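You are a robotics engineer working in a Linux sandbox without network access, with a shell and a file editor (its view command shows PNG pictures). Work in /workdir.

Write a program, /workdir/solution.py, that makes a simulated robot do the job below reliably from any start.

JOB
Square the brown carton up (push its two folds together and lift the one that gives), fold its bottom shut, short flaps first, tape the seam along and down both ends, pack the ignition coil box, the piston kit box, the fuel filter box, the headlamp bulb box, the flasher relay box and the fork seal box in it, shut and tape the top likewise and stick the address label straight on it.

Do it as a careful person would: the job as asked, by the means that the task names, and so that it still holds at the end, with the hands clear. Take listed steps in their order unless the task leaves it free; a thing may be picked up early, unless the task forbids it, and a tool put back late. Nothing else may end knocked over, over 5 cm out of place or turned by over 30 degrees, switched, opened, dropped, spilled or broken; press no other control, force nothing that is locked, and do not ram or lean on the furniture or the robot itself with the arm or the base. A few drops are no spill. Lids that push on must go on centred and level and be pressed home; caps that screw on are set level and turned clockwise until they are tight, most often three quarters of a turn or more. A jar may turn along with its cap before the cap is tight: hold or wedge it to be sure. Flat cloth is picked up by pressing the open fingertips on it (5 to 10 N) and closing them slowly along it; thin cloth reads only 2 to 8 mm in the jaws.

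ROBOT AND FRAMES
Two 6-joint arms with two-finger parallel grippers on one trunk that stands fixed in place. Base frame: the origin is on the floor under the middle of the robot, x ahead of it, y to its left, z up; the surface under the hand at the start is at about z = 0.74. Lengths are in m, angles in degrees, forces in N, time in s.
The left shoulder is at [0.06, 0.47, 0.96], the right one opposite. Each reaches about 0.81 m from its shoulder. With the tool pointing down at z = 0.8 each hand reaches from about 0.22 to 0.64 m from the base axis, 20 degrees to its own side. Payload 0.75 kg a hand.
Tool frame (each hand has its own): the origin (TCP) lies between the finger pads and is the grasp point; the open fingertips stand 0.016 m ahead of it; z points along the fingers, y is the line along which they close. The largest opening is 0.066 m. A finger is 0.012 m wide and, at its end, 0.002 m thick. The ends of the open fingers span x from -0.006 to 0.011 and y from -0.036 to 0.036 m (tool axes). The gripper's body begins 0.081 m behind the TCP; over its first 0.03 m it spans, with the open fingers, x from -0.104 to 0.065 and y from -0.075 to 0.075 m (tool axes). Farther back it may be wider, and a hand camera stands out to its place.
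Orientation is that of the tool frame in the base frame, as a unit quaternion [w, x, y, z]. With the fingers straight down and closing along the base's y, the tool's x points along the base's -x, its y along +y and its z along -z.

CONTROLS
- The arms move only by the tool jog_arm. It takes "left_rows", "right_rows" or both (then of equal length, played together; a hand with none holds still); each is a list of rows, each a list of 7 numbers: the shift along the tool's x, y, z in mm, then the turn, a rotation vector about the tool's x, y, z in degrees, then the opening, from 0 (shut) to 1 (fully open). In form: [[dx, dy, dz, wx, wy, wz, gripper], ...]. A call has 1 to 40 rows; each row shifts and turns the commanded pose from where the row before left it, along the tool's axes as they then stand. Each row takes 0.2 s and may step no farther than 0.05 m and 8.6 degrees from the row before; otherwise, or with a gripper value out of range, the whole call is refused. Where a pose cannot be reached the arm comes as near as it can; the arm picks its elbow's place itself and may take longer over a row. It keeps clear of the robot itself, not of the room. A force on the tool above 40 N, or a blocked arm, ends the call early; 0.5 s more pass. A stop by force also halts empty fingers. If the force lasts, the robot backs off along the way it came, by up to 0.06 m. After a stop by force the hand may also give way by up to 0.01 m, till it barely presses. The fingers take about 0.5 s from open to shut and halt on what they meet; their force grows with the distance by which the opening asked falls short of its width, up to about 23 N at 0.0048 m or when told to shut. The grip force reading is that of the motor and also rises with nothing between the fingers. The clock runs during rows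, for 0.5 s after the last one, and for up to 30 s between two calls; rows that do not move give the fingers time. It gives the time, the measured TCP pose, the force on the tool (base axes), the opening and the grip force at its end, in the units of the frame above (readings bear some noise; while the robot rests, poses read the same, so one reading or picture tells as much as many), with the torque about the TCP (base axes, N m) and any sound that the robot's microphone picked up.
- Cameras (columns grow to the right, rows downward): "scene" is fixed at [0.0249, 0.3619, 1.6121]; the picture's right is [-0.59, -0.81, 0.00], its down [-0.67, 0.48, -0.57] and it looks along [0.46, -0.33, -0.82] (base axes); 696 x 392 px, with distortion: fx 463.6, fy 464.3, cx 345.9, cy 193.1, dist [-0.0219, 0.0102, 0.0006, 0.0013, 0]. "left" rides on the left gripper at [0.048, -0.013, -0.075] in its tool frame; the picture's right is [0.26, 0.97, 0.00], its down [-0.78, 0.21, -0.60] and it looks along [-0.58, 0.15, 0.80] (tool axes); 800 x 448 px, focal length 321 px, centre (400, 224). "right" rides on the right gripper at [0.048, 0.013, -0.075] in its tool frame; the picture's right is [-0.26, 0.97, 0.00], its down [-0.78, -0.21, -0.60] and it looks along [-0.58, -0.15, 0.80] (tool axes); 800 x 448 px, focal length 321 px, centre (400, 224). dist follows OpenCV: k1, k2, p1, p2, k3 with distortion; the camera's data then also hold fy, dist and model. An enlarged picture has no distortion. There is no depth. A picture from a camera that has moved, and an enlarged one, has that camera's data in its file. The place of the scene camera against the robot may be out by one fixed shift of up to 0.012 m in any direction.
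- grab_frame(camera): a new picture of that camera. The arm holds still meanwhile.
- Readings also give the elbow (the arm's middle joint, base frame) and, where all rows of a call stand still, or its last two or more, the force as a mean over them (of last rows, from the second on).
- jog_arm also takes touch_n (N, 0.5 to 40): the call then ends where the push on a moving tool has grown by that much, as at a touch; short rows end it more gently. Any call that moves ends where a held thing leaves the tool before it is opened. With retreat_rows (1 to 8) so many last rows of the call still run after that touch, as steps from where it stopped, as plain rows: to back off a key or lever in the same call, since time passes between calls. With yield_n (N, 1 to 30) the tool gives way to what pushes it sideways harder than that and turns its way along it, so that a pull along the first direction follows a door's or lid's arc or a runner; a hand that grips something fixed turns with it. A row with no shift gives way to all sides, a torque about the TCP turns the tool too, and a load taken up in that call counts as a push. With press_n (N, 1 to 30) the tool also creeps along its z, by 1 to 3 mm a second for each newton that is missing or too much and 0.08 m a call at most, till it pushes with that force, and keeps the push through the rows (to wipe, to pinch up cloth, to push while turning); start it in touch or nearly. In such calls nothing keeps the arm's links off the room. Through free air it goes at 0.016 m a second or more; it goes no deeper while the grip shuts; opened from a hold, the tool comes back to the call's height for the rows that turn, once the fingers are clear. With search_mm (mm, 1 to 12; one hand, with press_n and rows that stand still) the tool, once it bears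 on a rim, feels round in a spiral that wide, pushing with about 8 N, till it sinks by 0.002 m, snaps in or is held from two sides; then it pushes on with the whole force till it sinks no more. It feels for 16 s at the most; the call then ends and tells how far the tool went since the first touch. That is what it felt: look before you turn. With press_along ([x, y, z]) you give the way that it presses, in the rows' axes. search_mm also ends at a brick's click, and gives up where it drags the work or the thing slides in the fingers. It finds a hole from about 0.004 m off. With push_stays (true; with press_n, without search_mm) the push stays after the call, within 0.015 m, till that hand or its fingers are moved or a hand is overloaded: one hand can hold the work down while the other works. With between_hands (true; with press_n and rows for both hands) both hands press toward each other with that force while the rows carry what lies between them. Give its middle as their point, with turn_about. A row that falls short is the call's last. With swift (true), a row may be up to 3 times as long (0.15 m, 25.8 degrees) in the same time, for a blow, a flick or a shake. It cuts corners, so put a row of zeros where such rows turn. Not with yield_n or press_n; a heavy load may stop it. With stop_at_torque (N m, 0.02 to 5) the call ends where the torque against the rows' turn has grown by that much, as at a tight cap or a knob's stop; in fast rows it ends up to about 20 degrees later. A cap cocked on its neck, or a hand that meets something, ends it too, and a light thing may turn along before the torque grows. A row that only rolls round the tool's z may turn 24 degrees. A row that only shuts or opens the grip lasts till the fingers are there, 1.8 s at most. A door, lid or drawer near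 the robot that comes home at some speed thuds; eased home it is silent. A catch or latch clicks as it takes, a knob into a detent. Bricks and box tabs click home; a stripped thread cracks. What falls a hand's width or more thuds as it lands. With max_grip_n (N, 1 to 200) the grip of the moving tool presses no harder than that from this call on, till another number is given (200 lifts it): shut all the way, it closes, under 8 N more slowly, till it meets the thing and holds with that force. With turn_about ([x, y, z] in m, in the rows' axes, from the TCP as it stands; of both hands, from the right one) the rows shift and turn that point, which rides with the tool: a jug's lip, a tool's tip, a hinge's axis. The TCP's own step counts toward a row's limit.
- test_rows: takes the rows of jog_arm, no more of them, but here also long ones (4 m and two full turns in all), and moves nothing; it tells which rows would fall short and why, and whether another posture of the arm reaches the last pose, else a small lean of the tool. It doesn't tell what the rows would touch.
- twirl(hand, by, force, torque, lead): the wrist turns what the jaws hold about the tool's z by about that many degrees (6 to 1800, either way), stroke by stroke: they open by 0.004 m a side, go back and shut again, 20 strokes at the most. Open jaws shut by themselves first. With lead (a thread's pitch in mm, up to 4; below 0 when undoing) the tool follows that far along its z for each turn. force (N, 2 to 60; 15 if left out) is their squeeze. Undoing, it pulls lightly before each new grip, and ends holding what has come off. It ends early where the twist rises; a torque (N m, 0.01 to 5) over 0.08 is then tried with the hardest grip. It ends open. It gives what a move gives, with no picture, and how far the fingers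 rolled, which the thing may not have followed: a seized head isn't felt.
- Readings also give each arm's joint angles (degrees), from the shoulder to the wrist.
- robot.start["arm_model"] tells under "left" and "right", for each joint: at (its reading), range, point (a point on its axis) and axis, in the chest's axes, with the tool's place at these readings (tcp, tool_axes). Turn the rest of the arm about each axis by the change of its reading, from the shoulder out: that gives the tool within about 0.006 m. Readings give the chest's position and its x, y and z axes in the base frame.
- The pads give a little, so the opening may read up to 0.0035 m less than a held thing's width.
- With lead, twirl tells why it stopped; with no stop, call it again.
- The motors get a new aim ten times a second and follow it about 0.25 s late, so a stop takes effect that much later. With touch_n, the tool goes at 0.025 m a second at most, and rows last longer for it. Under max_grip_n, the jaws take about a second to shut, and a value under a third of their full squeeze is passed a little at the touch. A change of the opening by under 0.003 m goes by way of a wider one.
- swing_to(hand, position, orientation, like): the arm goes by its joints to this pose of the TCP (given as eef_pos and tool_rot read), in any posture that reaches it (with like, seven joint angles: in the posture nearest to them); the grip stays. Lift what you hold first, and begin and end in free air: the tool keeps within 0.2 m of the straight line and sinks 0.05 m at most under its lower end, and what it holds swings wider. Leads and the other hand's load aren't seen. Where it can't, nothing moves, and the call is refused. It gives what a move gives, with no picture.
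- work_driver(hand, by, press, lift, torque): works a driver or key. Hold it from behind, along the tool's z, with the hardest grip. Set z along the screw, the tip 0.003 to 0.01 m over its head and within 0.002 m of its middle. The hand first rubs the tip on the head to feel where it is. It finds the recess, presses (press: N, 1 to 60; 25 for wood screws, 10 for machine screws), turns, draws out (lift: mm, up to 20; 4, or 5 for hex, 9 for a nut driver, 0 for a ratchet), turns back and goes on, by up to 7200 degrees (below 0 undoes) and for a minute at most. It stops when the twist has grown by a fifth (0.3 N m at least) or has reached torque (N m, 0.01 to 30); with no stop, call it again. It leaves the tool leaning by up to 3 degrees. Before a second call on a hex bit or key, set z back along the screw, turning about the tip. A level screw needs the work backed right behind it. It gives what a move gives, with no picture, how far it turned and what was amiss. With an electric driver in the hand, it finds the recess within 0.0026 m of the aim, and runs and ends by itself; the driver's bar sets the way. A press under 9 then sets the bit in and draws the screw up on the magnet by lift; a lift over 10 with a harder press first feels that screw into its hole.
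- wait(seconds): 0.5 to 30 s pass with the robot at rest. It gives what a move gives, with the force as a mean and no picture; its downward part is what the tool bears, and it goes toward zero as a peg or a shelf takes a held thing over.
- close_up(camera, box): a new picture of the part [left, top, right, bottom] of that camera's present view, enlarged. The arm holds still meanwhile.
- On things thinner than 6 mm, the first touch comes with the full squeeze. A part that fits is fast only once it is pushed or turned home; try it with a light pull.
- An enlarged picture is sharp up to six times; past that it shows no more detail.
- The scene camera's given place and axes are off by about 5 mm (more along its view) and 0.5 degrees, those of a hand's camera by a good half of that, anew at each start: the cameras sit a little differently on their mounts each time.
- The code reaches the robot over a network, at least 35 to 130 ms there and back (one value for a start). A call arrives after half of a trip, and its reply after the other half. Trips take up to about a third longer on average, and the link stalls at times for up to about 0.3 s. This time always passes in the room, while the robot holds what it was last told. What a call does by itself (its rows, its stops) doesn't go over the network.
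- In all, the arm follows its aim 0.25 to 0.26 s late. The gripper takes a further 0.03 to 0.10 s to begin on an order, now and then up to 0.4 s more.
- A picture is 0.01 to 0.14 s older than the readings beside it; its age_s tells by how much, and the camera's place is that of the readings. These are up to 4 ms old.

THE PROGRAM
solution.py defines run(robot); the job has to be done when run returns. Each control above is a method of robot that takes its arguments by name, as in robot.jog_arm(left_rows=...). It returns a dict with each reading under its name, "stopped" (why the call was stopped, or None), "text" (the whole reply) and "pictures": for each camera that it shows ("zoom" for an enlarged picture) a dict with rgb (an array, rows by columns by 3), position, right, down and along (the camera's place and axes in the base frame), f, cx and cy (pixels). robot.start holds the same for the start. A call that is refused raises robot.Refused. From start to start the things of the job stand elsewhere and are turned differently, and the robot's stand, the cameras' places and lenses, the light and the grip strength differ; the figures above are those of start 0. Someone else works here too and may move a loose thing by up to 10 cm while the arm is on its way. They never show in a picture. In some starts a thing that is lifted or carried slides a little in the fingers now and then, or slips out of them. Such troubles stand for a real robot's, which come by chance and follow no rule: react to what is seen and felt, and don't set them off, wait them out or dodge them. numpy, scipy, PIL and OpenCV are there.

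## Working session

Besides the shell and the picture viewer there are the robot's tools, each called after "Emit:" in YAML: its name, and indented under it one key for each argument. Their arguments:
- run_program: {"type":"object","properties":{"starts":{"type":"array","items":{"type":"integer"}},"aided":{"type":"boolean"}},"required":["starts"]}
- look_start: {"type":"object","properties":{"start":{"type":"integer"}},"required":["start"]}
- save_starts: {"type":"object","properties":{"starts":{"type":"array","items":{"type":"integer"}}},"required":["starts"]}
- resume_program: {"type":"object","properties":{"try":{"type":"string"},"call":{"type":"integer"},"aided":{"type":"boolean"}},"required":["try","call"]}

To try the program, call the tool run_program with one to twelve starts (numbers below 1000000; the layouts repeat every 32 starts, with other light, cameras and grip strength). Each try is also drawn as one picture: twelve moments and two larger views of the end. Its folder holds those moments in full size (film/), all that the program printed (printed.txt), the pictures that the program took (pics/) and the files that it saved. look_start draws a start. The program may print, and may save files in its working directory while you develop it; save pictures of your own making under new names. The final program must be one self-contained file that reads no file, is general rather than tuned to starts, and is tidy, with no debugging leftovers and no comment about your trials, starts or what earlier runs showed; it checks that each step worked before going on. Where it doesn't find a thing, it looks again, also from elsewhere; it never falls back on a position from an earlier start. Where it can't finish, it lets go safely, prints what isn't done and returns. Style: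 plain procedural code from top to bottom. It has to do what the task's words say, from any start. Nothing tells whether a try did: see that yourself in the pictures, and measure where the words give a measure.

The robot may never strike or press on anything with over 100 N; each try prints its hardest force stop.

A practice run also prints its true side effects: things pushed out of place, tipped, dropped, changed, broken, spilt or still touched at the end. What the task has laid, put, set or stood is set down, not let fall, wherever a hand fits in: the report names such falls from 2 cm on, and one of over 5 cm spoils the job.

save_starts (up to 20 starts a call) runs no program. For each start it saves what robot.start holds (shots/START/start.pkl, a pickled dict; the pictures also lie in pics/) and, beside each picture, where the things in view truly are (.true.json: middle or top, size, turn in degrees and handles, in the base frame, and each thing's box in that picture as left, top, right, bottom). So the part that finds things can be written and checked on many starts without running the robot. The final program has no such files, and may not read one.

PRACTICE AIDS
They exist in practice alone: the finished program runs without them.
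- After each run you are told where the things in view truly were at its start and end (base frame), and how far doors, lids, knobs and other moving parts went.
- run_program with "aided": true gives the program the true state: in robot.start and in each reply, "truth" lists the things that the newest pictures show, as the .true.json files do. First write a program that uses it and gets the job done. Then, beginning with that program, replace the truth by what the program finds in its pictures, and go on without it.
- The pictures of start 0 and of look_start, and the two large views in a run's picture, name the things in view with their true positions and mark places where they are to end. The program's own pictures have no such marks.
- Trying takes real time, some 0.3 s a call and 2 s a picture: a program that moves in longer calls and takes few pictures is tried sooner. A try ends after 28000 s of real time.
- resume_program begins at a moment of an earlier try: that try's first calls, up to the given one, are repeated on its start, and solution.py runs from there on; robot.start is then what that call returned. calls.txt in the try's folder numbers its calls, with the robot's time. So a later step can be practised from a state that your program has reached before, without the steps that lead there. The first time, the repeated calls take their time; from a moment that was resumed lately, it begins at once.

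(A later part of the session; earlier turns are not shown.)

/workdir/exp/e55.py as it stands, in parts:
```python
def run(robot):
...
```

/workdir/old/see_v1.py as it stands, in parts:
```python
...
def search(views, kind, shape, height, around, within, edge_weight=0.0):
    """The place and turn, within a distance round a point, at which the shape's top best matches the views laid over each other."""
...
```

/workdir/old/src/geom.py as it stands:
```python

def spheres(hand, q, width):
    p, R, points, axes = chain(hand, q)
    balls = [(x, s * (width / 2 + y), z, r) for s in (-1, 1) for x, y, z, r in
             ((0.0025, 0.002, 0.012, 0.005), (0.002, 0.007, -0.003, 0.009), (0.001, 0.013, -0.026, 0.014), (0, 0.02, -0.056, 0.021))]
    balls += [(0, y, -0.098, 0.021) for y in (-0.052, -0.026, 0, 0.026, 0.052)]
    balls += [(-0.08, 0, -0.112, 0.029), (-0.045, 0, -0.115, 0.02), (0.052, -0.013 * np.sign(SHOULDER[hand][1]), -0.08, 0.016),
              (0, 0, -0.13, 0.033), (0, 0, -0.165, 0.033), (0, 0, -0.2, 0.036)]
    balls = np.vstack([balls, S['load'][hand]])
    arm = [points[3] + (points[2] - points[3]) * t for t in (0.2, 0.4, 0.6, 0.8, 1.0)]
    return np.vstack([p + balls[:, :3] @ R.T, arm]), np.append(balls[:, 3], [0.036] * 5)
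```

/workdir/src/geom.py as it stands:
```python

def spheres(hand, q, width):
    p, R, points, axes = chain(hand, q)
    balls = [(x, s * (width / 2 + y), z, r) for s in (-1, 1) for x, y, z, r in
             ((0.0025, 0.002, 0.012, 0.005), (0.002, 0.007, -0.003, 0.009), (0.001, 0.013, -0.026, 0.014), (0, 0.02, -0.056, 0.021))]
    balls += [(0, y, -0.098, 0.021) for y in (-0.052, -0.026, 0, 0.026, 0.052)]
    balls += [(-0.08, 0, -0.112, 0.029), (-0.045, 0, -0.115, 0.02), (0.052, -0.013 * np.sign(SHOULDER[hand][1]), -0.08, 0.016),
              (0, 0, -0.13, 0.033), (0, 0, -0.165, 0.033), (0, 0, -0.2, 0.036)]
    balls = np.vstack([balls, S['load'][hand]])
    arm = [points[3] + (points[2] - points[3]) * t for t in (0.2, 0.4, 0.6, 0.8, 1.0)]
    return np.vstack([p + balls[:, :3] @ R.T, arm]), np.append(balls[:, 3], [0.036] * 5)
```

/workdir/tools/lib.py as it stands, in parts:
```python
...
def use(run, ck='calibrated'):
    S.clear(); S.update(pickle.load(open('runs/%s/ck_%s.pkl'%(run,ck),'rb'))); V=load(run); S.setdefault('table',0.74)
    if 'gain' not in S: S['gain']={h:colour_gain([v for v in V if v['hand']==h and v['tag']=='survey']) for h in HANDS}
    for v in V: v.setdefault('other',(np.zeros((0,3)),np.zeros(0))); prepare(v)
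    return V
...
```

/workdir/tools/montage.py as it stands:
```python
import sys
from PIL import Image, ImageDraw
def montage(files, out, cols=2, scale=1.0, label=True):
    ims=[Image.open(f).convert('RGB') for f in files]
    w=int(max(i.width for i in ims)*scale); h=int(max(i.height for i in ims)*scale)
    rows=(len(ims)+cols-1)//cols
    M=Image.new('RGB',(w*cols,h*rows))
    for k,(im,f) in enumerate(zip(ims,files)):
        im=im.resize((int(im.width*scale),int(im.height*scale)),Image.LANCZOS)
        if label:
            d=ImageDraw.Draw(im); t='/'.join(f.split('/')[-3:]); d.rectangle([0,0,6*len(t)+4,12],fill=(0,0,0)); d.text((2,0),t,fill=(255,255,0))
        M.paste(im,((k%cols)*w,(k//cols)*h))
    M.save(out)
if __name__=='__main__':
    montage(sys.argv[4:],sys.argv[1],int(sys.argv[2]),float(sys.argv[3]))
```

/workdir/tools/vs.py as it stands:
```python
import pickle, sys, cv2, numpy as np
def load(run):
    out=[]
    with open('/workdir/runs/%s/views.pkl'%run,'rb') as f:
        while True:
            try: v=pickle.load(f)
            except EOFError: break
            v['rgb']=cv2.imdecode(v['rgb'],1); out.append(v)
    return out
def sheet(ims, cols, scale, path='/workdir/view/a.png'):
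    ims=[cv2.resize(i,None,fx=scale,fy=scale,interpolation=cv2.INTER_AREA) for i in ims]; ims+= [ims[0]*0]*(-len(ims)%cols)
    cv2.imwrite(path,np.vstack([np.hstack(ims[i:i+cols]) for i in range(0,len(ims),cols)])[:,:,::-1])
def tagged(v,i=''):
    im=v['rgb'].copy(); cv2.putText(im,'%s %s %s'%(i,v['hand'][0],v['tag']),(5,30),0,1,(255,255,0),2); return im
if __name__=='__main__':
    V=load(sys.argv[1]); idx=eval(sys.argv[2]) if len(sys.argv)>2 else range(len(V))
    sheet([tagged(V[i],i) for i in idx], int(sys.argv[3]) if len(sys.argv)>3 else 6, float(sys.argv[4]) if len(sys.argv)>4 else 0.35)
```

Emit:
resume_program:
  try: "081_start10"
  call: 233
  aided: true

```text
start 10: the program ran to its end; ended at 480 s after 46 calls; force stops 0; side effects: post carton back bottom is still touched; post carton front bottom is still touched; picture: runs/082_start10/film.png
truly, at the start (base frame, m): brown carton middle [0.418, 0.053, 0.742], turned -94.0 degrees; ignition coil box middle [0.593, 0.349, 0.764], turned -93.0 degrees; brown carton inside top [0.374, 0.056, 0.818], turned -94.0 degrees; piston kit box middle [0.408, 0.378, 0.765], turned -91.0 degrees; fuel filter box middle [0.5, 0.367, 0.762], turned -98.0 degrees; headlamp bulb box middle [0.49, 0.257, 0.763], turned -92.0 degrees; flasher relay box middle [0.584, 0.239, 0.763], turned -99.0 degrees; fork seal box middle [0.399, 0.273, 0.756], turned -97.0 degrees; address label middle [0.465, -0.482, 0.815], turned -71.0 degrees; brown carton back bottom flap middle [0.32, -0.091, 0.751], turned to 0.0 degrees (shut 90.0, open 0.0); brown carton front bottom flap middle [0.33, 0.059, 0.742], turned to 0.0 degrees (shut 90.0, open 0.0); brown carton left bottom flap middle [0.336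, 0.094, 0.748], turned to 0.0 degrees (shut 90.0, open 0.0); brown carton back wall middle [0.409, -0.096, 0.751], turned to 178.0 degrees (shut 90.0, open 0.0); brown carton left wall middle [0.421, 0.088, 0.748], turned to 2.0 degrees (shut 90.0, open 0.0); order tray middle [0.495, 0.312, 0.746], turned -95.0 degrees; brown carton back top flap middle [0.497, -0.102, 0.751], turned to 0.0 degrees (shut 90.0, open 0.0)
truly, at the end (base frame, m): brown carton middle [0.437, 0.004, 0.866], turned 147.0 degrees; ignition coil box middle [0.593, 0.349, 0.764], turned -93.0 degrees; brown carton inside top [0.395, -0.061, 0.911], turned 147.0 degrees; piston kit box middle [0.408, 0.378, 0.765], turned -91.0 degrees; fuel filter box middle [0.5, 0.367, 0.762], turned -98.0 degrees; headlamp bulb box middle [0.49, 0.258, 0.763], turned -92.0 degrees; flasher relay box middle [0.584, 0.244, 0.763], turned -96.0 degrees; fork seal box middle [0.399, 0.273, 0.756], turned -97.0 degrees; address label middle [0.465, -0.482, 0.815], turned -71.0 degrees; brown carton right wall middle [0.299, 0.002, 0.866], turned to 87.6 degrees (shut 90.0, open 0.0); brown carton front bottom flap middle [0.416, -0.028, 0.917], turned to 90.3 degrees (shut 90.0, open 0.0); brown carton back bottom flap middle [0.369, -0.09, 0.917], turned to 90.3 degrees (shut 90.0, open 0.0); brown carton back wall middle [0.348, -0.122, 0.866], turned to 92.4 degrees (shut 90.0, open 0.0); brown carton right top flap middle [0.299, 0.002, 0.781], turned to -0.0 degrees (shut 90.0, open 0.0); brown carton front top flap middle [0.437, 0.003, 0.778], turned to 1.3 degrees (shut 90.0, open 0.0); brown carton back top flap middle [0.348, -0.122, 0.778], turned to -0.1 degrees (shut 90.0, open 0.0)
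truly, parts that move: brown carton back bottom flap turns from 90 (shut) to 0 (open) degrees: 0 at the start, -1.7 to 90.3 on the way, 90.3 at the end; brown carton front bottom flap turns from 90 (shut) to 0 (open) degrees: 0 at the start, -0.4 to 90.5 on the way, 90.3 at the end; brown carton left bottom flap turns from 90 (shut) to 0 (open) degrees: 0 at the start, 0 to 134.5 on the way, 90 at the end; brown carton back wall turns from 90 (shut) to 0 (open) degrees: 178 at the start, 45.3 to 178 on the way, 92.4 at the end; brown carton left wall turns from 90 (shut) to 0 (open) degrees: 2 at the start, 2 to 134.7 on the way, 87.7 at the end; brown carton back top flap turns from 90 (shut) to 0 (open) degrees: 0 at the start, -1.7 to 7 on the way, -0.1 at the end; brown carton left top flap turns from 90 (shut) to 0 (open) degrees: 0 at the start, 0 to 1.4 on the way, 1.2 at the end; brown carton front top flap turns from 90 (shut) to 0 (open) degrees: 0 at the start, -5.7 to 2.2 on the way, 1.3 at the end
```

```bash
cd /workdir; cut -c1-220 runs/082_start10/log.txt; grep -B3 "left the tool" runs/044_start3/log.txt runs/050_start3/log.txt | cut -c1-220
```

```text
435 locate tape gun 1.81 0.98 (2,2,0.5)
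441 at handle l e[-1 3 -1] F[5 -9 -25] w40 r e[-1 -1 -2] F[-1 -1 5] w43 ([0.437, 0.004, 0.866], 147.0, 90) fb90 bb90 lb90 lt1
445 light grip l e[-1 3 -1] F[5 -9 -25] w40 r e[-2 -1 -2] F[-1 -1 7] w22 ([0.437, 0.004, 0.866], 147.0, 90) fb90 bb90 lb90 lt1
448 drooped hh[-27   1 -21] incl 47 pry -1 l e[-1 3 -1] F[5 -9 -25] w40 r e[-2 0 -5] F[-1 -1 7] w22 ([0.437, 0.004, 0.866], 147.0, 90) rw87 fb90 bb90 lb90
452 3 35 hh[-26   2 -21] incl 47 pry -1 [ 0.507 -0.286  0.978] [ 0.037  0.038 -0.999] 0.0217 [2.5, 1.2, -5.6] [0.552, -0.283, 0.936]
454 6 35 hh[-26   2 -21] incl 47 pry -1 [ 0.511 -0.27   0.991] [ 0.082  0.094 -0.992] 0.0217 [1.2, 0.4, -6.0] [0.558, -0.273, 0.95]
455 9 35 hh[-25   3 -21] incl 47 pry -1 [ 0.514 -0.253  1.005] [ 0.13   0.144 -0.981] 0.0217 [2.6, 0.6, -5.5] [0.561, -0.262, 0.966]
456 12 35 hh[-25   2 -22] incl 47 pry -1 [ 0.517 -0.237  1.022] [ 0.176  0.203 -0.963] 0.0217 [1.7, 1.7, -4.9] [0.563, -0.251, 0.983]
458 15 35 hh[-24   1 -22] incl 46 pry -1 [ 0.519 -0.221  1.038] [ 0.217  0.258 -0.941] 0.0217 [1.4, 1.1, -6.0] [0.564, -0.239, 0.998]
459 18 35 hh[-24   1 -22] incl 47 pry -2 [ 0.521 -0.207  1.055] [ 0.251  0.314 -0.916] 0.0217 [1.3, 0.8, -5.1] [0.562, -0.228, 1.012]
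460 21 35 hh[-23   2 -22] incl 46 pry -1 [ 0.52  -0.191  1.074] [ 0.292  0.368 -0.883] 0.0217 [2.0, 1.6, -5.7] [0.558, -0.214, 1.028]
462 24 35 hh[-23   2 -23] incl 47 pry -1 [ 0.52  -0.178  1.092] [ 0.32   0.425 -0.847] 0.0217 [1.8, 0.4, -5.9] [0.553, -0.201, 1.043]
463 27 35 hh[-3  0  8] incl 47 pry -5 [ 0.517 -0.164  1.114] [ 0.348  0.477 -0.807] 0.0217 [3.5, 1.4, -5.2] [0.551, -0.186, 1.024]
463 SOUND heard: thud
464 stopped stopped in row 3 (right hand): the held thing left the tool; the commanded pose is now the measured one
466 slipped
466 unseen
466 unseen
466 unseen
466 unseen
466 unseen
runs/044_start3/log.txt-181 b 60 l e[33 40 -6] a[2 1 7] F[ 25 -44 -10] w5 r e[ 19 -25  -6] a[-2 -1 -2] F[-16  -1 -14] w37 ([0.451, 0.04, 0.861], 157.0, 82) fb8 lb82 bb13 rb84 bw91 lw88 rw88
runs/044_start3/log.txt-183 b 75 l e[33 40 -6] a[2 1 8] F[ 27 -47  -9] w5 r e[ 19 -28   3] a[-1 -1 -1] F[-24  -5 -27] w39 ([0.452, 0.041, 0.861], 158.0, 83) fb7 lb81 bb14 rb84 bw91 lw88 rw88
runs/044_start3/log.txt-184 b 90 l e[30 36 -4] a[1 1 9] F[ 27 -44 -11] w6 r e[ 25 -35  -4] a[-2 -1 -2] F[-20  -1 -23] w43 ([0.453, 0.046, 0.862], 162.0, 90) fb-2 lb84 bb14 rb84 bw91 lw88 rw88
runs/044_start3/log.txt:193 stopped stopped in row 7 (left hand): the held thing left the tool; the commanded pose is now the measured one
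--
runs/050_start3/log.txt-108 fold 30 l e[ 5  5 -1] a[1 0 1] F[ -1   0 -14] w0 r e[ 5 -5  2] a[ 0  0 -1] F[-1  2  0] w40 ([0.451, 0.027, 0.862], 144.0, 88) fb9 lw69 rb-1 bw110 lt-3
runs/050_start3/log.txt-110 fold 55 l e[ 5  5 -1] a[1 0 1] F[ -1  -1 -14] w0 r e[ 3 -5  2] a[0 0 0] F[-3  2 -2] w40 ([0.451, 0.027, 0.862], 144.0, 88) lb-3 fb9 lw54 rb-1 lt-8 bw125
runs/050_start3/log.txt-111 fold 80 l e[ 6  6 -1] a[2 0 1] F[ -1  -1 -14] w0 r e[ 4 -2  7] a[ 1  0 -1] F[ -1   6 -13] w40 ([0.451, 0.028, 0.862], 144.0, 88) lb-5 fb10 lw44 lt-10 ft18 bw135
runs/050_start3/log.txt:114 stopped stopped in row 1 (right hand): the held thing left the tool; the commanded pose is now the measured one
```

```bash
cd /workdir && tail -3 runs/080_start10/log.txt | cut -c1-250; ls shots; python3 - <<'E'
import json,glob
for s in sorted(int(d.split('/')[1]) for d in glob.glob('shots/*')):
    T={}
    for f in glob.glob('shots/%d/pics/*.true.json'%s):
        d=json.load(open(f)); d=d if isinstance(d,list) else d.get('things',d)
        for t in d: T[t['name']]=t
    print(s,*[(n[:9],T[n]['centre'][:2],T[n]['yaw']) for n in ('brown carton','order tray','red tape gun','label feeder') if n in T])
E
```

```text
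539   [126 -38] 53 [0] true [ 65 -10   9] rigid [ 86  11 -18] felt [ 0.3  1.  -2.5] hh[-20   2 -25] incl 43 pry -1 ([0.444, 0.002], 146.0)
541   [136 -38] 53 [0] true [102 -12   8] rigid [124  11 -20] felt [ 0.6 -1.5 -5.6] hh[-20   2 -25] incl 43 pry -0 ([0.444, 0.002], 146.0)
541 CRASH Trouble('the tape does not take on the end wall') [('run', 1522), ('shut_and_tape', 1512), ('tape_seam', 1480), ('tape_near_end', 1498)]
0
1
10
11
12
13
14
15
16
17
18
19
2
3
4
5
6
7
8
9
0 ('brown car', [0.494, 0.052], -93.0) ('order tra', [0.46, 0.303], -92.0)
1 ('brown car', [0.46, 0.05], -90.0) ('order tra', [0.457, 0.309], -98.0)
2 ('brown car', [0.52, 0.006], 173.0) ('order tra', [0.491, 0.288], -94.0)
3 ('brown car', [0.426, 0.034], -91.0) ('order tra', [0.438, 0.315], -96.0)
4 ('brown car', [0.435, 0.054], -103.0) ('order tra', [0.494, 0.312], -89.0)
5 ('brown car', [0.41, 0.05], -90.0) ('order tra', [0.432, 0.295], -89.0)
6 ('brown car', [0.46, 0.05], -90.0)
7 ('brown car', [0.46, 0.05], -90.0) ('order tra', [0.449, 0.299], -93.0)
8 ('brown car', [0.476, 0.053], -89.0) ('order tra', [0.442, 0.3], -92.0)
9 ('brown car', [0.477, 0.055], -95.0) ('order tra', [0.432, 0.311], -95.0)
10 ('brown car', [0.418, 0.053], -94.0) ('order tra', [0.495, 0.312], -95.0)
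11 ('brown car', [0.414, 0.055], -92.0) ('order tra', [0.465, 0.311], -88.0)
12 ('brown car', [0.463, -0.002], -100.0) ('order tra', [0.475, 0.258], -90.0)
13 ('brown car', [0.453, 0.053], -101.0) ('order tra', [0.48, 0.306], -89.0)
14 ('brown car', [0.48, 0.046], -103.0) ('order tra', [0.459, 0.307], -92.0)
15 ('brown car', [0.434, 0.054], -91.0) ('order tra', [0.458, 0.31], -87.0)
16 ('brown car', [0.396, -0.008], 2.0)
17 ('brown car', [0.46, 0.05], -90.0) ('order tra', [0.372, 0.325], -1.0)
18 ('brown car', [0.46, 0.05], -90.0) ('order tra', [0.418, 0.297], -90.0)
19 ('brown car', [0.456, 0.054], -88.0) ('order tra', [0.419, 0.313], -85.0)
```

```bash
cd /workdir && python3 tools/montage.py view/a.png 2 1.1 shots/2/pics/*scene.png shots/16/pics/*scene.png shots/2/pics/*right.png shots/16/pics/*right.png; ls runs/075_start2 runs/075_start16; python3 - <<'E'
import pickle
for s in (2,16):
    S=pickle.load(open('runs/075_start%d/ck_calibrated.pkl'%s,'rb'))
    for n,t in S.get('seen',{}).items():
        if 'flap' not in n and 'wall' not in n: print(s,n,t['centre'],t.get('yaw'),t.get('size'),t.get('handles'))
E
```

```text
runs/075_start16:
calls.txt
ck_calibrated.pkl
film
film.png
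log.txt
pics
printed.txt
s001_.jpg
solution.py
views.pkl

runs/075_start2:
calls.txt
ck_calibrated.pkl
film
film.png
log.txt
pics
printed.txt
s001_.jpg
solution.py
views.pkl
2 brown carton [0.52, 0.006, 0.742] 173.0 [0.22, 0.101, 0.004] None
2 ignition coil box [0.588, 0.327, 0.764] -92.0 [0.095, 0.05, 0.04] NoneTraceback (most recent call last):
  File "<stdin>", line 5, in <module>
KeyError: 'centre'
```

View /workdir/view/a.png

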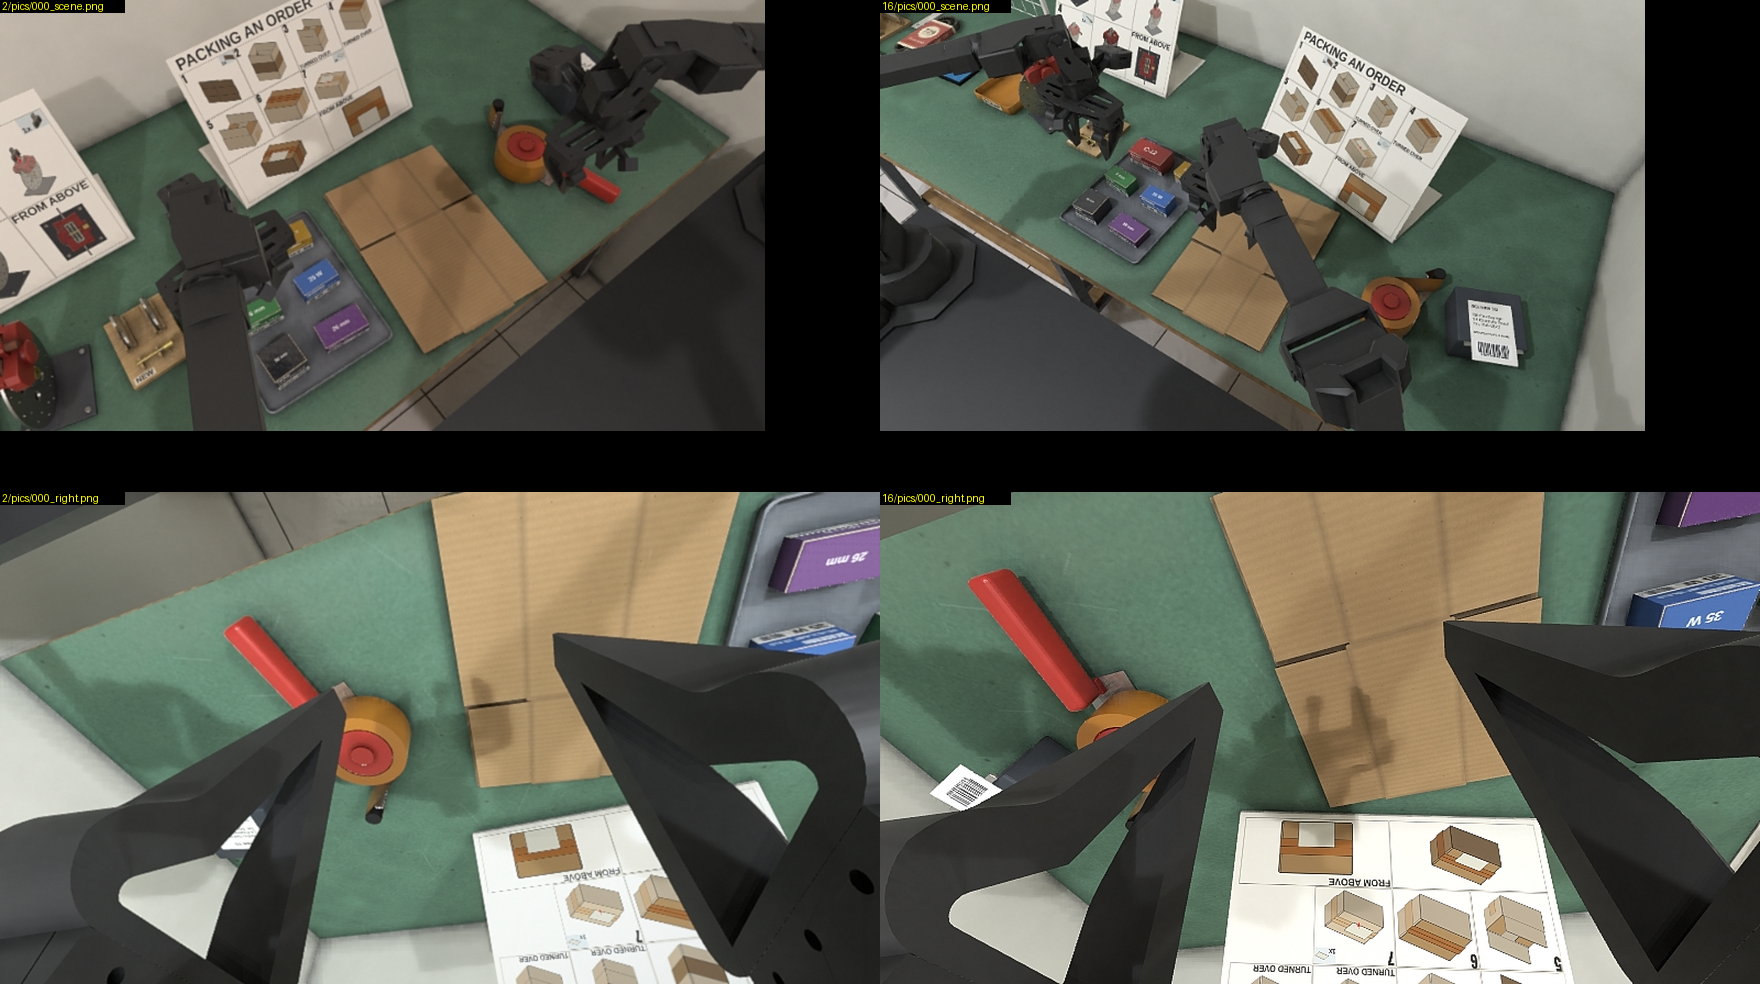

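```bash
cd /workdir && cat > tools/lay.py <<'E'
import pickle,glob,re
seen={}
for f in sorted(glob.glob('runs/0[789]*_start*/ck_calibrated.pkl')):
    s=int(re.search(r'start(\d+)',f).group(1)); S=pickle.load(open(f,'rb'))
    seen[s]=S.get('seen',{})
for s in sorted(seen):
    T=seen[s]
    print(s,*['%s %s %s'%(n[:9],T[n]['centre'][:2],T[n]['yaw']) for n in ('brown carton','order tray','red tape gun','label feeder') if n in T])
E
python3 tools/lay.py; cat tools/m.sh; sed -n 1,80p tools/mock.py | cut -c1-200
```

```text
0 brown car [0.494, 0.052] -93.0 order tra [0.46, 0.303] -92.0 red tape  [0.425, -0.278] 3.0 label fee [0.479, -0.471] -107.0
1 brown car [0.46, 0.05] -90.0 order tra [0.457, 0.309] -98.0 red tape  [0.455, -0.307] 7.0 label fee [0.564, -0.477] -98.0
2 brown car [0.52, 0.006] 173.0 order tra [0.491, 0.288] -94.0 red tape  [0.435, -0.261] 12.0 label fee [0.545, -0.474] -101.0
3 brown car [0.426, 0.034] -91.0 order tra [0.438, 0.315] -96.0 red tape  [0.424, -0.328] 0.0 label fee [0.441, -0.478] -84.0
4 brown car [0.435, 0.054] -103.0 order tra [0.494, 0.312] -89.0 red tape  [0.433, -0.301] -4.0 label fee [0.576, -0.466] -94.0
5 brown car [0.41, 0.05] -90.0 order tra [0.432, 0.295] -89.0 red tape  [0.414, -0.285] -6.0 label fee [0.481, -0.462] -93.0
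6 brown car [0.46, 0.05] -90.0 order tra [0.486, 0.304] -94.0 red tape  [0.429, -0.277] -2.0 label fee [0.518, -0.463] -81.0
7 brown car [0.46, 0.05] -90.0 order tra [0.449, 0.299] -93.0 red tape  [0.429, -0.309] 3.0 label fee [0.5, -0.476] -76.0
8 brown car [0.476, 0.053] -89.0 order tra [0.442, 0.3] -92.0 red tape  [0.455, -0.289] -9.0 label fee [0.514, -0.474] -118.0
10 brown car [0.418, 0.053] -94.0 order tra [0.495, 0.312] -95.0 red tape  [0.464, -0.28] -8.0 label fee [0.489, -0.473] -71.0
12 brown car [0.463, -0.002] -100.0 order tra [0.475, 0.258] -90.0 red tape  [0.46, -0.365] 0.0 label fee [0.51, -0.515] -90.0
16 brown car [0.396, -0.008] 2.0 order tra [0.473, 0.291] -92.0 red tape  [0.45, -0.316] 1.0 label fee [0.534, -0.473] -69.0
17 brown car [0.46, 0.05] -90.0 order tra [0.372, 0.325] -1.0 red tape  [0.46, -0.279] -7.0 label fee [0.437, -0.465] -88.0
18 brown car [0.46, 0.05] -90.0 order tra [0.418, 0.297] -90.0 red tape  [0.446, -0.275] -8.0 label fee [0.459, -0.476] -72.0
#!/bin/bash
for s in "$@"; do python3 /workdir/tools/mock.py $s 2>&1 | grep -E "WARN|mock ok|Error|test line" | awk '/^WARN/{k=$0; sub(/^WARN call [0-9]+ /,"",k); sub(/\|.*/,"",k); gsub(/[-0-9]/,"",k); if(seen[k]++>=2) next} {print}' | cut -c1-420; done
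"""Kinematics-only stand-in for the robot: catches crashes and unreachable poses in experiment scripts."""
import sys, os, runpy, json, pickle, io, contextlib
sys.path.insert(0,'/workdir/src')
from kin import *
exec(open('/workdir/src/geom.py').read())
S['load']={h:np.zeros((0,4)) for h in HANDS}
class Mock:
    class Refused(Exception): pass
    def __init__(s, start=0):
        s.start=pickle.load(open(f'/workdir/shots/{start}/start.pkl','rb'))
        s.truth=json.load(open(f'/workdir/shots/{start}/pics/000_scene.true.json'))['things']+[dict(name='red tape gun',centre=[0.425,-0.278,0.769],yaw=3.0,tilt=0,handles=[[0.333,-0.301,0.769]])]
        s.start['truth']=s.truth; s.t=0; s.n=0; s.g={h:1 for h in HANDS}
        s.T={h:(np.array(s.start[h+'_eef_pos']),quat_mat(s.start[h+'_tool_rot'])) for h in HANDS}; s.q={h:read_joints(h,s.start) for h in HANDS}
    def rep(s):
        r=dict(stopped=None,text='',t=s.t,truth=s.truth,pictures={})
        for h in HANDS:
            q=ik(h,*s.T[h],s.q[h]); s.q[h]=s.q[h] if q is None else q
            r[h+'_eef_pos']=list(s.T[h][0]); r[h+'_tool_rot']=Rot.from_matrix(s.T[h][1]).as_quat()[[3,0,1,2]].tolist()
            r[h+'_joint angles']=np.insert(np.degrees(s.q[h]*JOINT_SIGN[h])+[0,0,90,0,0,0],2,0).tolist()
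            r[h+'_force']=[0,0,0]; r[h+'_wrist_torque']=[0,0,0]; r[h+'_grip_width']=max(0.02,s.g[h]*0.066); r[h+'_grasp_force']=0
        return r
    def jog_arm(s,left_rows=None,right_rows=None,**k):
        s.n+=1; worst={}
        for i in range(len(left_rows or right_rows)):
          for h,rows in zip(HANDS,(left_rows,right_rows)):
            if rows:
                r=rows[i]
                assert np.linalg.norm(r[:3])<=50 and np.linalg.norm(r[3:6])<=8.6 and 0<=r[6]<=1 and len(rows)<=40
                p,R=s.T[h]; s.T[h]=(p+R@np.array(r[:3])/1000,R@rotvec(np.radians(r[3:6]))); s.g[h]=r[6]
                q=ik(h,*s.T[h],s.q[h]); 
                if q is None: worst[h+' reach']=-1; continue
                worst[h+' jump']=min(worst.get(h+' jump',99),35-np.degrees(np.abs(q-s.q[h]).max())); s.q[h]=q
          B={h:spheres(h,s.q[h],s.g[h]*0.066) for h in HANDS}
          v={'hands':1e3*(np.linalg.norm(B['left'][0][:,None]-B['right'][0][None],axis=2)-B['left'][1][:,None]-B['right'][1][None]).min()-8,
             'elbow':1e3*(chain('right',s.q['right'])[2][2][1]+0.53)}
          for h in HANDS:
              c,r=B[h]; body=np.ones(len(r),bool); body[[0,1,4,5]]=False
              v[h+' table']=1e3*(c[body,2]-r[body]-0.742).min(); v[h+' body']=1e3*(np.hypot(np.maximum(c[:,0]-0.2,0),np.maximum(c[:,2]-0.81,0))-r-0.008).min(); v[h+' stretch']=1e3*(0.596-np.linalg.nor
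          for name,(c0,R0,half) in getattr(s,'obst',{}).items():
              for h in HANDS:
                  c,r=B[h]; body=np.ones(len(r),bool); body[[0,1,4,5]]=False
                  v[h+' '+name]=1e3*(np.linalg.norm(np.maximum(np.abs((c[body]-c0)@R0)-half,0),axis=1)-r[body]).min()
          for k_,x in v.items(): worst[k_]=min(worst.get(k_,1e9),x)
        bad={k_:round(float(x)) for k_,x in worst.items() if x<0}
        if bad:
            import traceback
            fr=[f for f in traceback.extract_stack() if 'solution' in f.filename and f.name not in ('send','play','move','swing','grip','settle','call','roll','press_long_flap')]
            print('WARN call',s.n,bad,'|',fr[-1].name,fr[-1].line[:70],file=sys.stderr)
        s.t+=0.6+0.2*len(left_rows or right_rows); return s.rep()
    def swing_to(s,hand,position,orientation,like=None):
        s.T[hand]=(np.array(position),quat_mat(orientation))
        if like: s.q[hand]=read_joints(hand,{hand+'_joint angles':like})
        return s.rep()
    def wait(s,seconds): s.t+=seconds; return s.rep()
    def grab_frame(s,camera): return dict(pictures={camera:pickle.load(open('/workdir/shots/0/start.pkl','rb'))['pictures'][camera]},truth=s.truth)
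    def close_up(s,camera,box): return dict(pictures={'zoom':s.grab_frame(camera)['pictures'][camera]},truth=s.truth)
if __name__=='__main__':
    os.makedirs('/tmp/mock',exist_ok=True); os.chdir('/tmp/mock')
    m=Mock(int(sys.argv[1]) if len(sys.argv)>1 else 0); buf=io.StringIO()
    try:
        with contextlib.redirect_stdout(buf): runpy.run_path('/workdir/solution.py')['run'](m)
        print('mock ok, t=%.0f'%m.t)
    except Exception:
        import traceback; e=sys.exc_info(); print('Error',repr(e[1])[:200],[(f.name,f.line[:70]) for f in traceback.extract_tb(e[2]) if 'solution' in f.filename and f.name not in ('send','play','move'
```

```bash
cd /workdir && python3 - <<'E'
import json,glob
out=[]
for f in glob.glob('runs/08[01]_start*/pics/*.json'):
    if 'true' in f or 'scene' in f or 'zoom' in f: continue
    try: d=json.load(open(f))
    except: continue
    if 'along' in d: out.append((d['along'][0]+2*(d['position'][2]-0.9),f,[round(x,2) for x in d['position']],[round(x,2) for x in d['along']]))
out.sort()
for o in out[:4]: print(o)
import subprocess
subprocess.run(['python3','tools/montage.py','view/a.png','2','0.9']+[o[1].replace('.json','.png') for o in out[:16:4]])
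E
```

```text
(-0.3468000000000001, 'runs/080_start6/pics/278_right.json', [0.52, -0.31, 1.03], [-0.62, 0.18, -0.77])
(-0.3444999999999999, 'runs/080_start6/pics/660_right.json', [0.51, -0.31, 1.04], [-0.62, 0.18, -0.77])
(-0.33429999999999993, 'runs/081_start18/pics/390_left.json', [0.35, 0.25, 0.88], [-0.29, 0.82, -0.49])
(-0.325, 'runs/081_start18/pics/395_left.json', [0.35, 0.28, 0.88], [-0.29, 0.82, -0.49])
```

View /workdir/view/a.png

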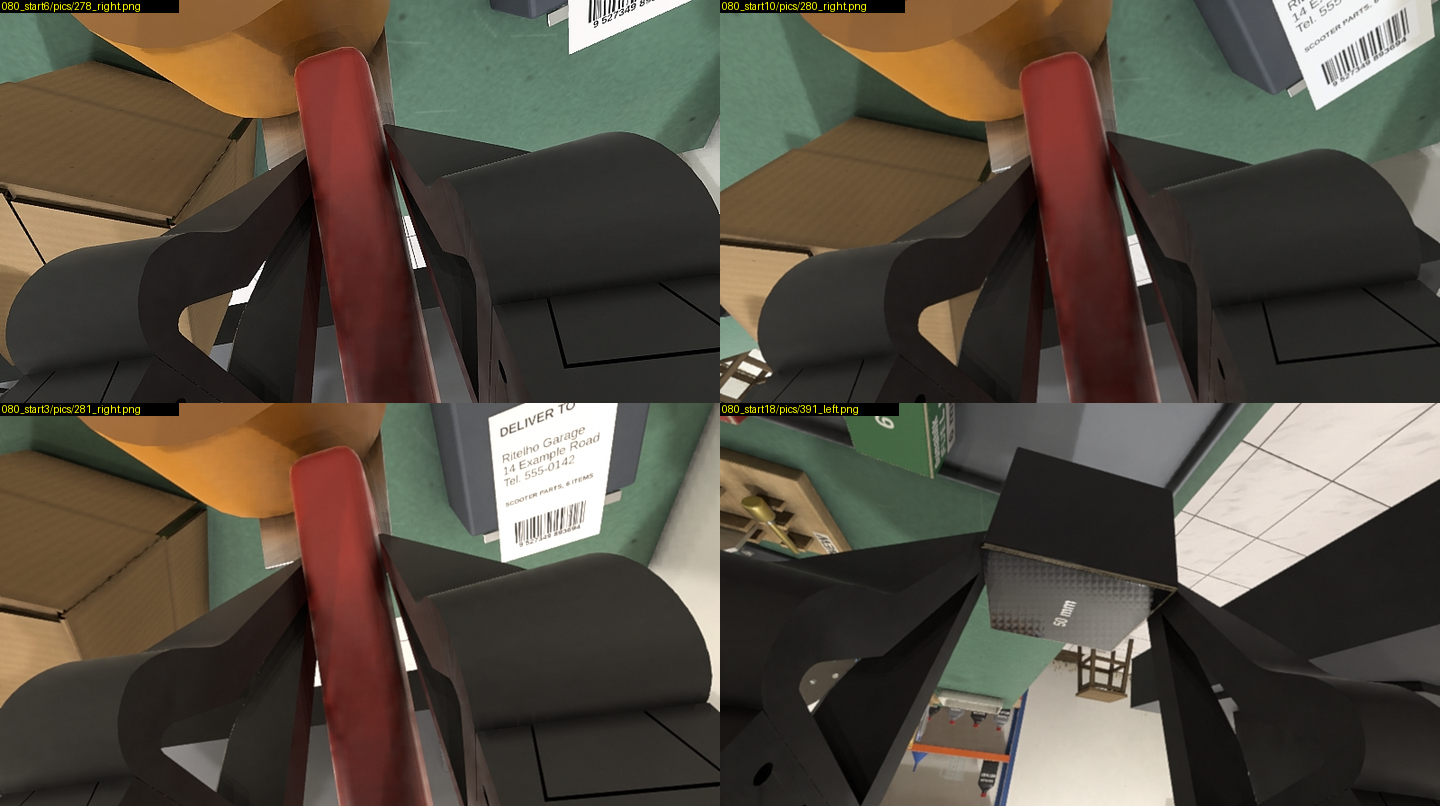

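```bash
cd /workdir && python3 - <<'E'
import json,cv2,numpy as np,glob
c=[]
for f in glob.glob('runs/08[01]_start*/pics/*.json'):
    if 'true' in f or 'scene' in f or 'zoom' in f: continue
    d=json.load(open(f)); p=np.array(d['position']); M=np.array([d['right'],d['down'],d['along']])
    for y in (-0.3,0,0.3,0.5):
        v=M@(np.array([0.2,y,0.77])-p)
        if v[2]>0.05 and abs(v[0]/v[2])<1.0 and -0.6<v[1]/v[2]<-0.1: c.append((np.arctan2(p[2]-0.8,p[0]-0.2),f))
c.sort(); ims=[]
for a,f in c[:40:10]:
    d=json.load(open(f)); p=np.array(d['position']); M=np.array([d['right'],d['down'],d['along']]); im=cv2.imread(f.replace('.json','.png')); im=np.clip(im*2.0,0,255).astype(np.uint8)
    for z,col in ((0.83,(0,0,255)),(0.79,(0,255,255)),(0.745,(0,255,0))):
        for y in np.arange(-0.6,0.7,0.02):
            v=M@(np.array([0.2,y,z])-p)
            if v[2]>0.03: cv2.circle(im,(int(400+321*v[0]/v[2]),int(224+321*v[1]/v[2])),2,col,-1)
    ims.append(im); print(np.degrees(a),f)
cv2.imwrite('view/a.png',np.vstack([np.hstack(ims[:2]),np.hstack(ims[2:4])]))
E
```

```text
20.652728955449362 runs/080_start6/pics/477_left.json
34.48422452453091 runs/081_start4/pics/050_left.json
34.616215417631665 runs/081_start4/pics/096_right.json
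34.73842983742266 runs/081_start12/pics/094_right.json
```

View /workdir/view/a.png

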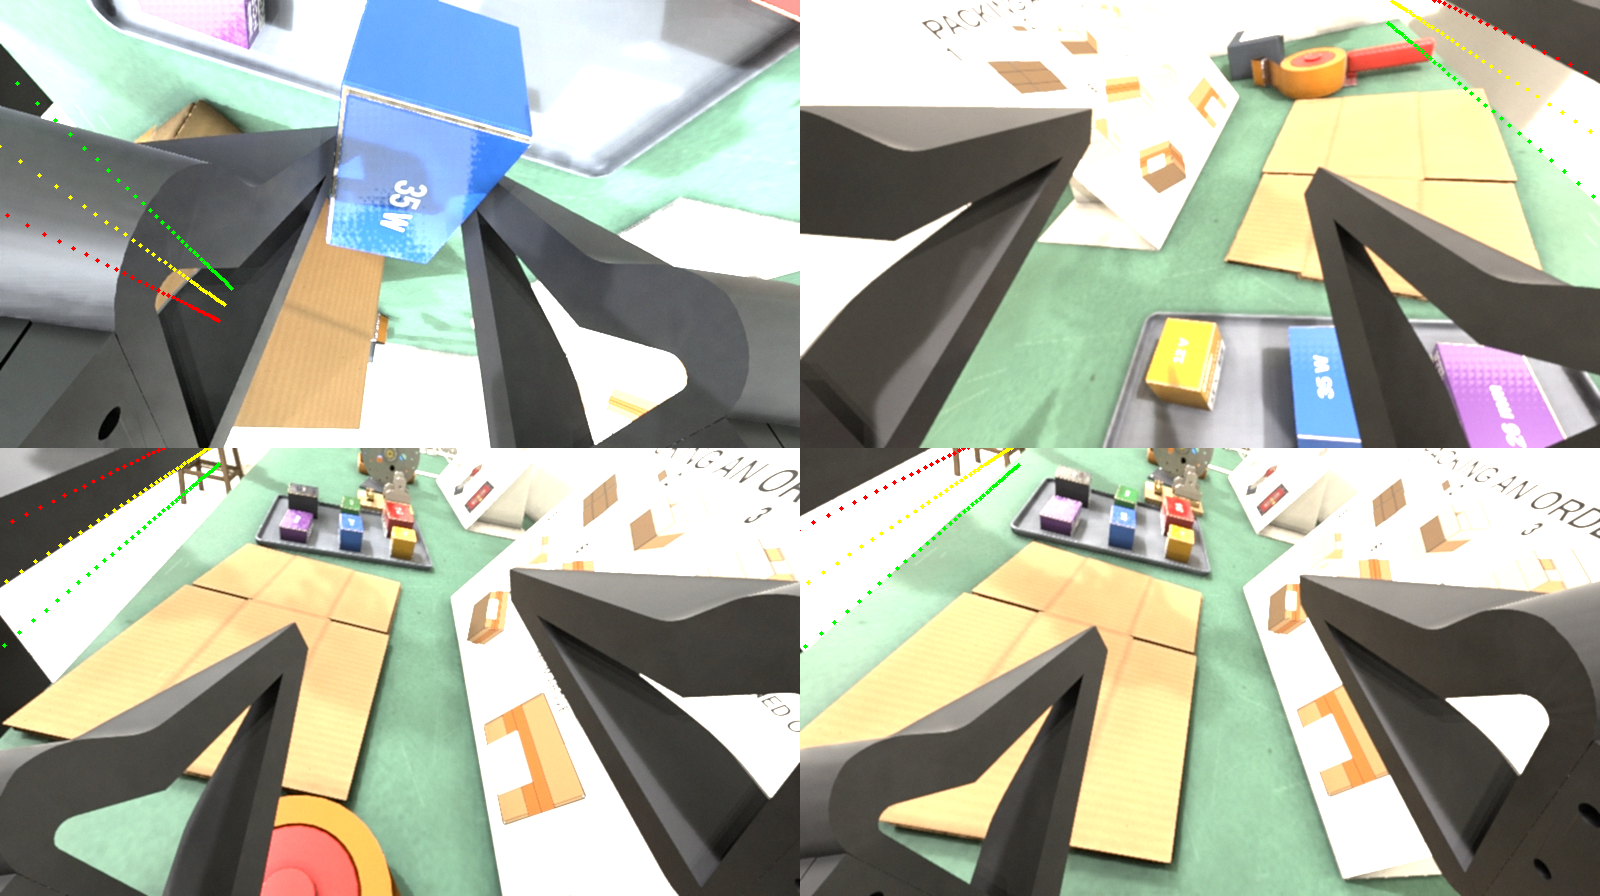

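```bash
cd /workdir && cat tools/lib.py tools/rec.py | cut -c1-220; python3 - <<'E'
exec(open('tools/lib.py').read())
V=use('081_start6','packed')
P=[v for v in V if v['tag']=='packed']
print(len(P),[v['t'] for v in P])
sheet([v['rgb'] for v in P[:12]],3,0.6)
E
```

```text
import sys, os
os.chdir('/workdir')
src = ''.join(open('src/%s.py' % n).read() for n in ('kin', 'geom', 'move', 'dev', 'carton', 'calib', 'see', 'find') if os.path.exists('src/%s.py' % n))
exec(compile(src, 'all', 'exec'))
sys.path.insert(0,'/workdir/tools')
from vs import *
RUNS=['075_start%d'%k for k in (0,1,2,3,4,5,8,16)]+['074_start17']
def use(run, ck='calibrated'):
    S.clear(); S.update(pickle.load(open('runs/%s/ck_%s.pkl'%(run,ck),'rb'))); V=load(run); S.setdefault('table',0.74)
    if 'gain' not in S: S['gain']={h:colour_gain([v for v in V if v['hand']==h and v['tag']=='survey']) for h in HANDS}
    for v in V: v.setdefault('other',(np.zeros((0,3)),np.zeros(0))); prepare(v)
    return V
def overlay(v, faces, kind=None):
    im=v['rgb'].copy()
    if kind: e=evidence(v,kind); im=(im*0.6+np.where(e[...,None]>0,[100,0,100],np.where(e[...,None]<0,[0,0,0],[0,60,100]))).astype(np.uint8)
    for c in np.round(project(v,faces)[0]*16).astype(np.int32): cv2.polylines(im,[c],True,(255,255,0),1,cv2.LINE_AA,4)
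    return im
def T_of(V):
    T={}
    for v in V: T.update({t['name']:t for t in v['truth']})
    return T
def recs(run):
    out=[]
    with open('/workdir/runs/%s/rec.pkl'%run,'rb') as f:
        while True:
            try: r=pickle.load(f)
            except EOFError: break
            r['rgb']=cv2.imdecode(r['pic']['rgb'],1); out.append(r)
    return out
def rec_view(r):
    p=r['pic']; return prepare(dict(hand=r['cam'],q=r['q'][r['cam']],opening=0.02,other=(np.zeros((0,3)),np.zeros(0)),rgb=r['rgb'],f=p['f'],centre=A(p['cx'],p['cy'])))
def restore_ck(run,ck='calibrated'):
    S.clear(); S.update(pickle.load(open('runs/%s/ck_%s.pkl'%(run,ck),'rb')))
6 [623.7, 673.5, 724.3, 769.6, 816.5, 865.5]
```

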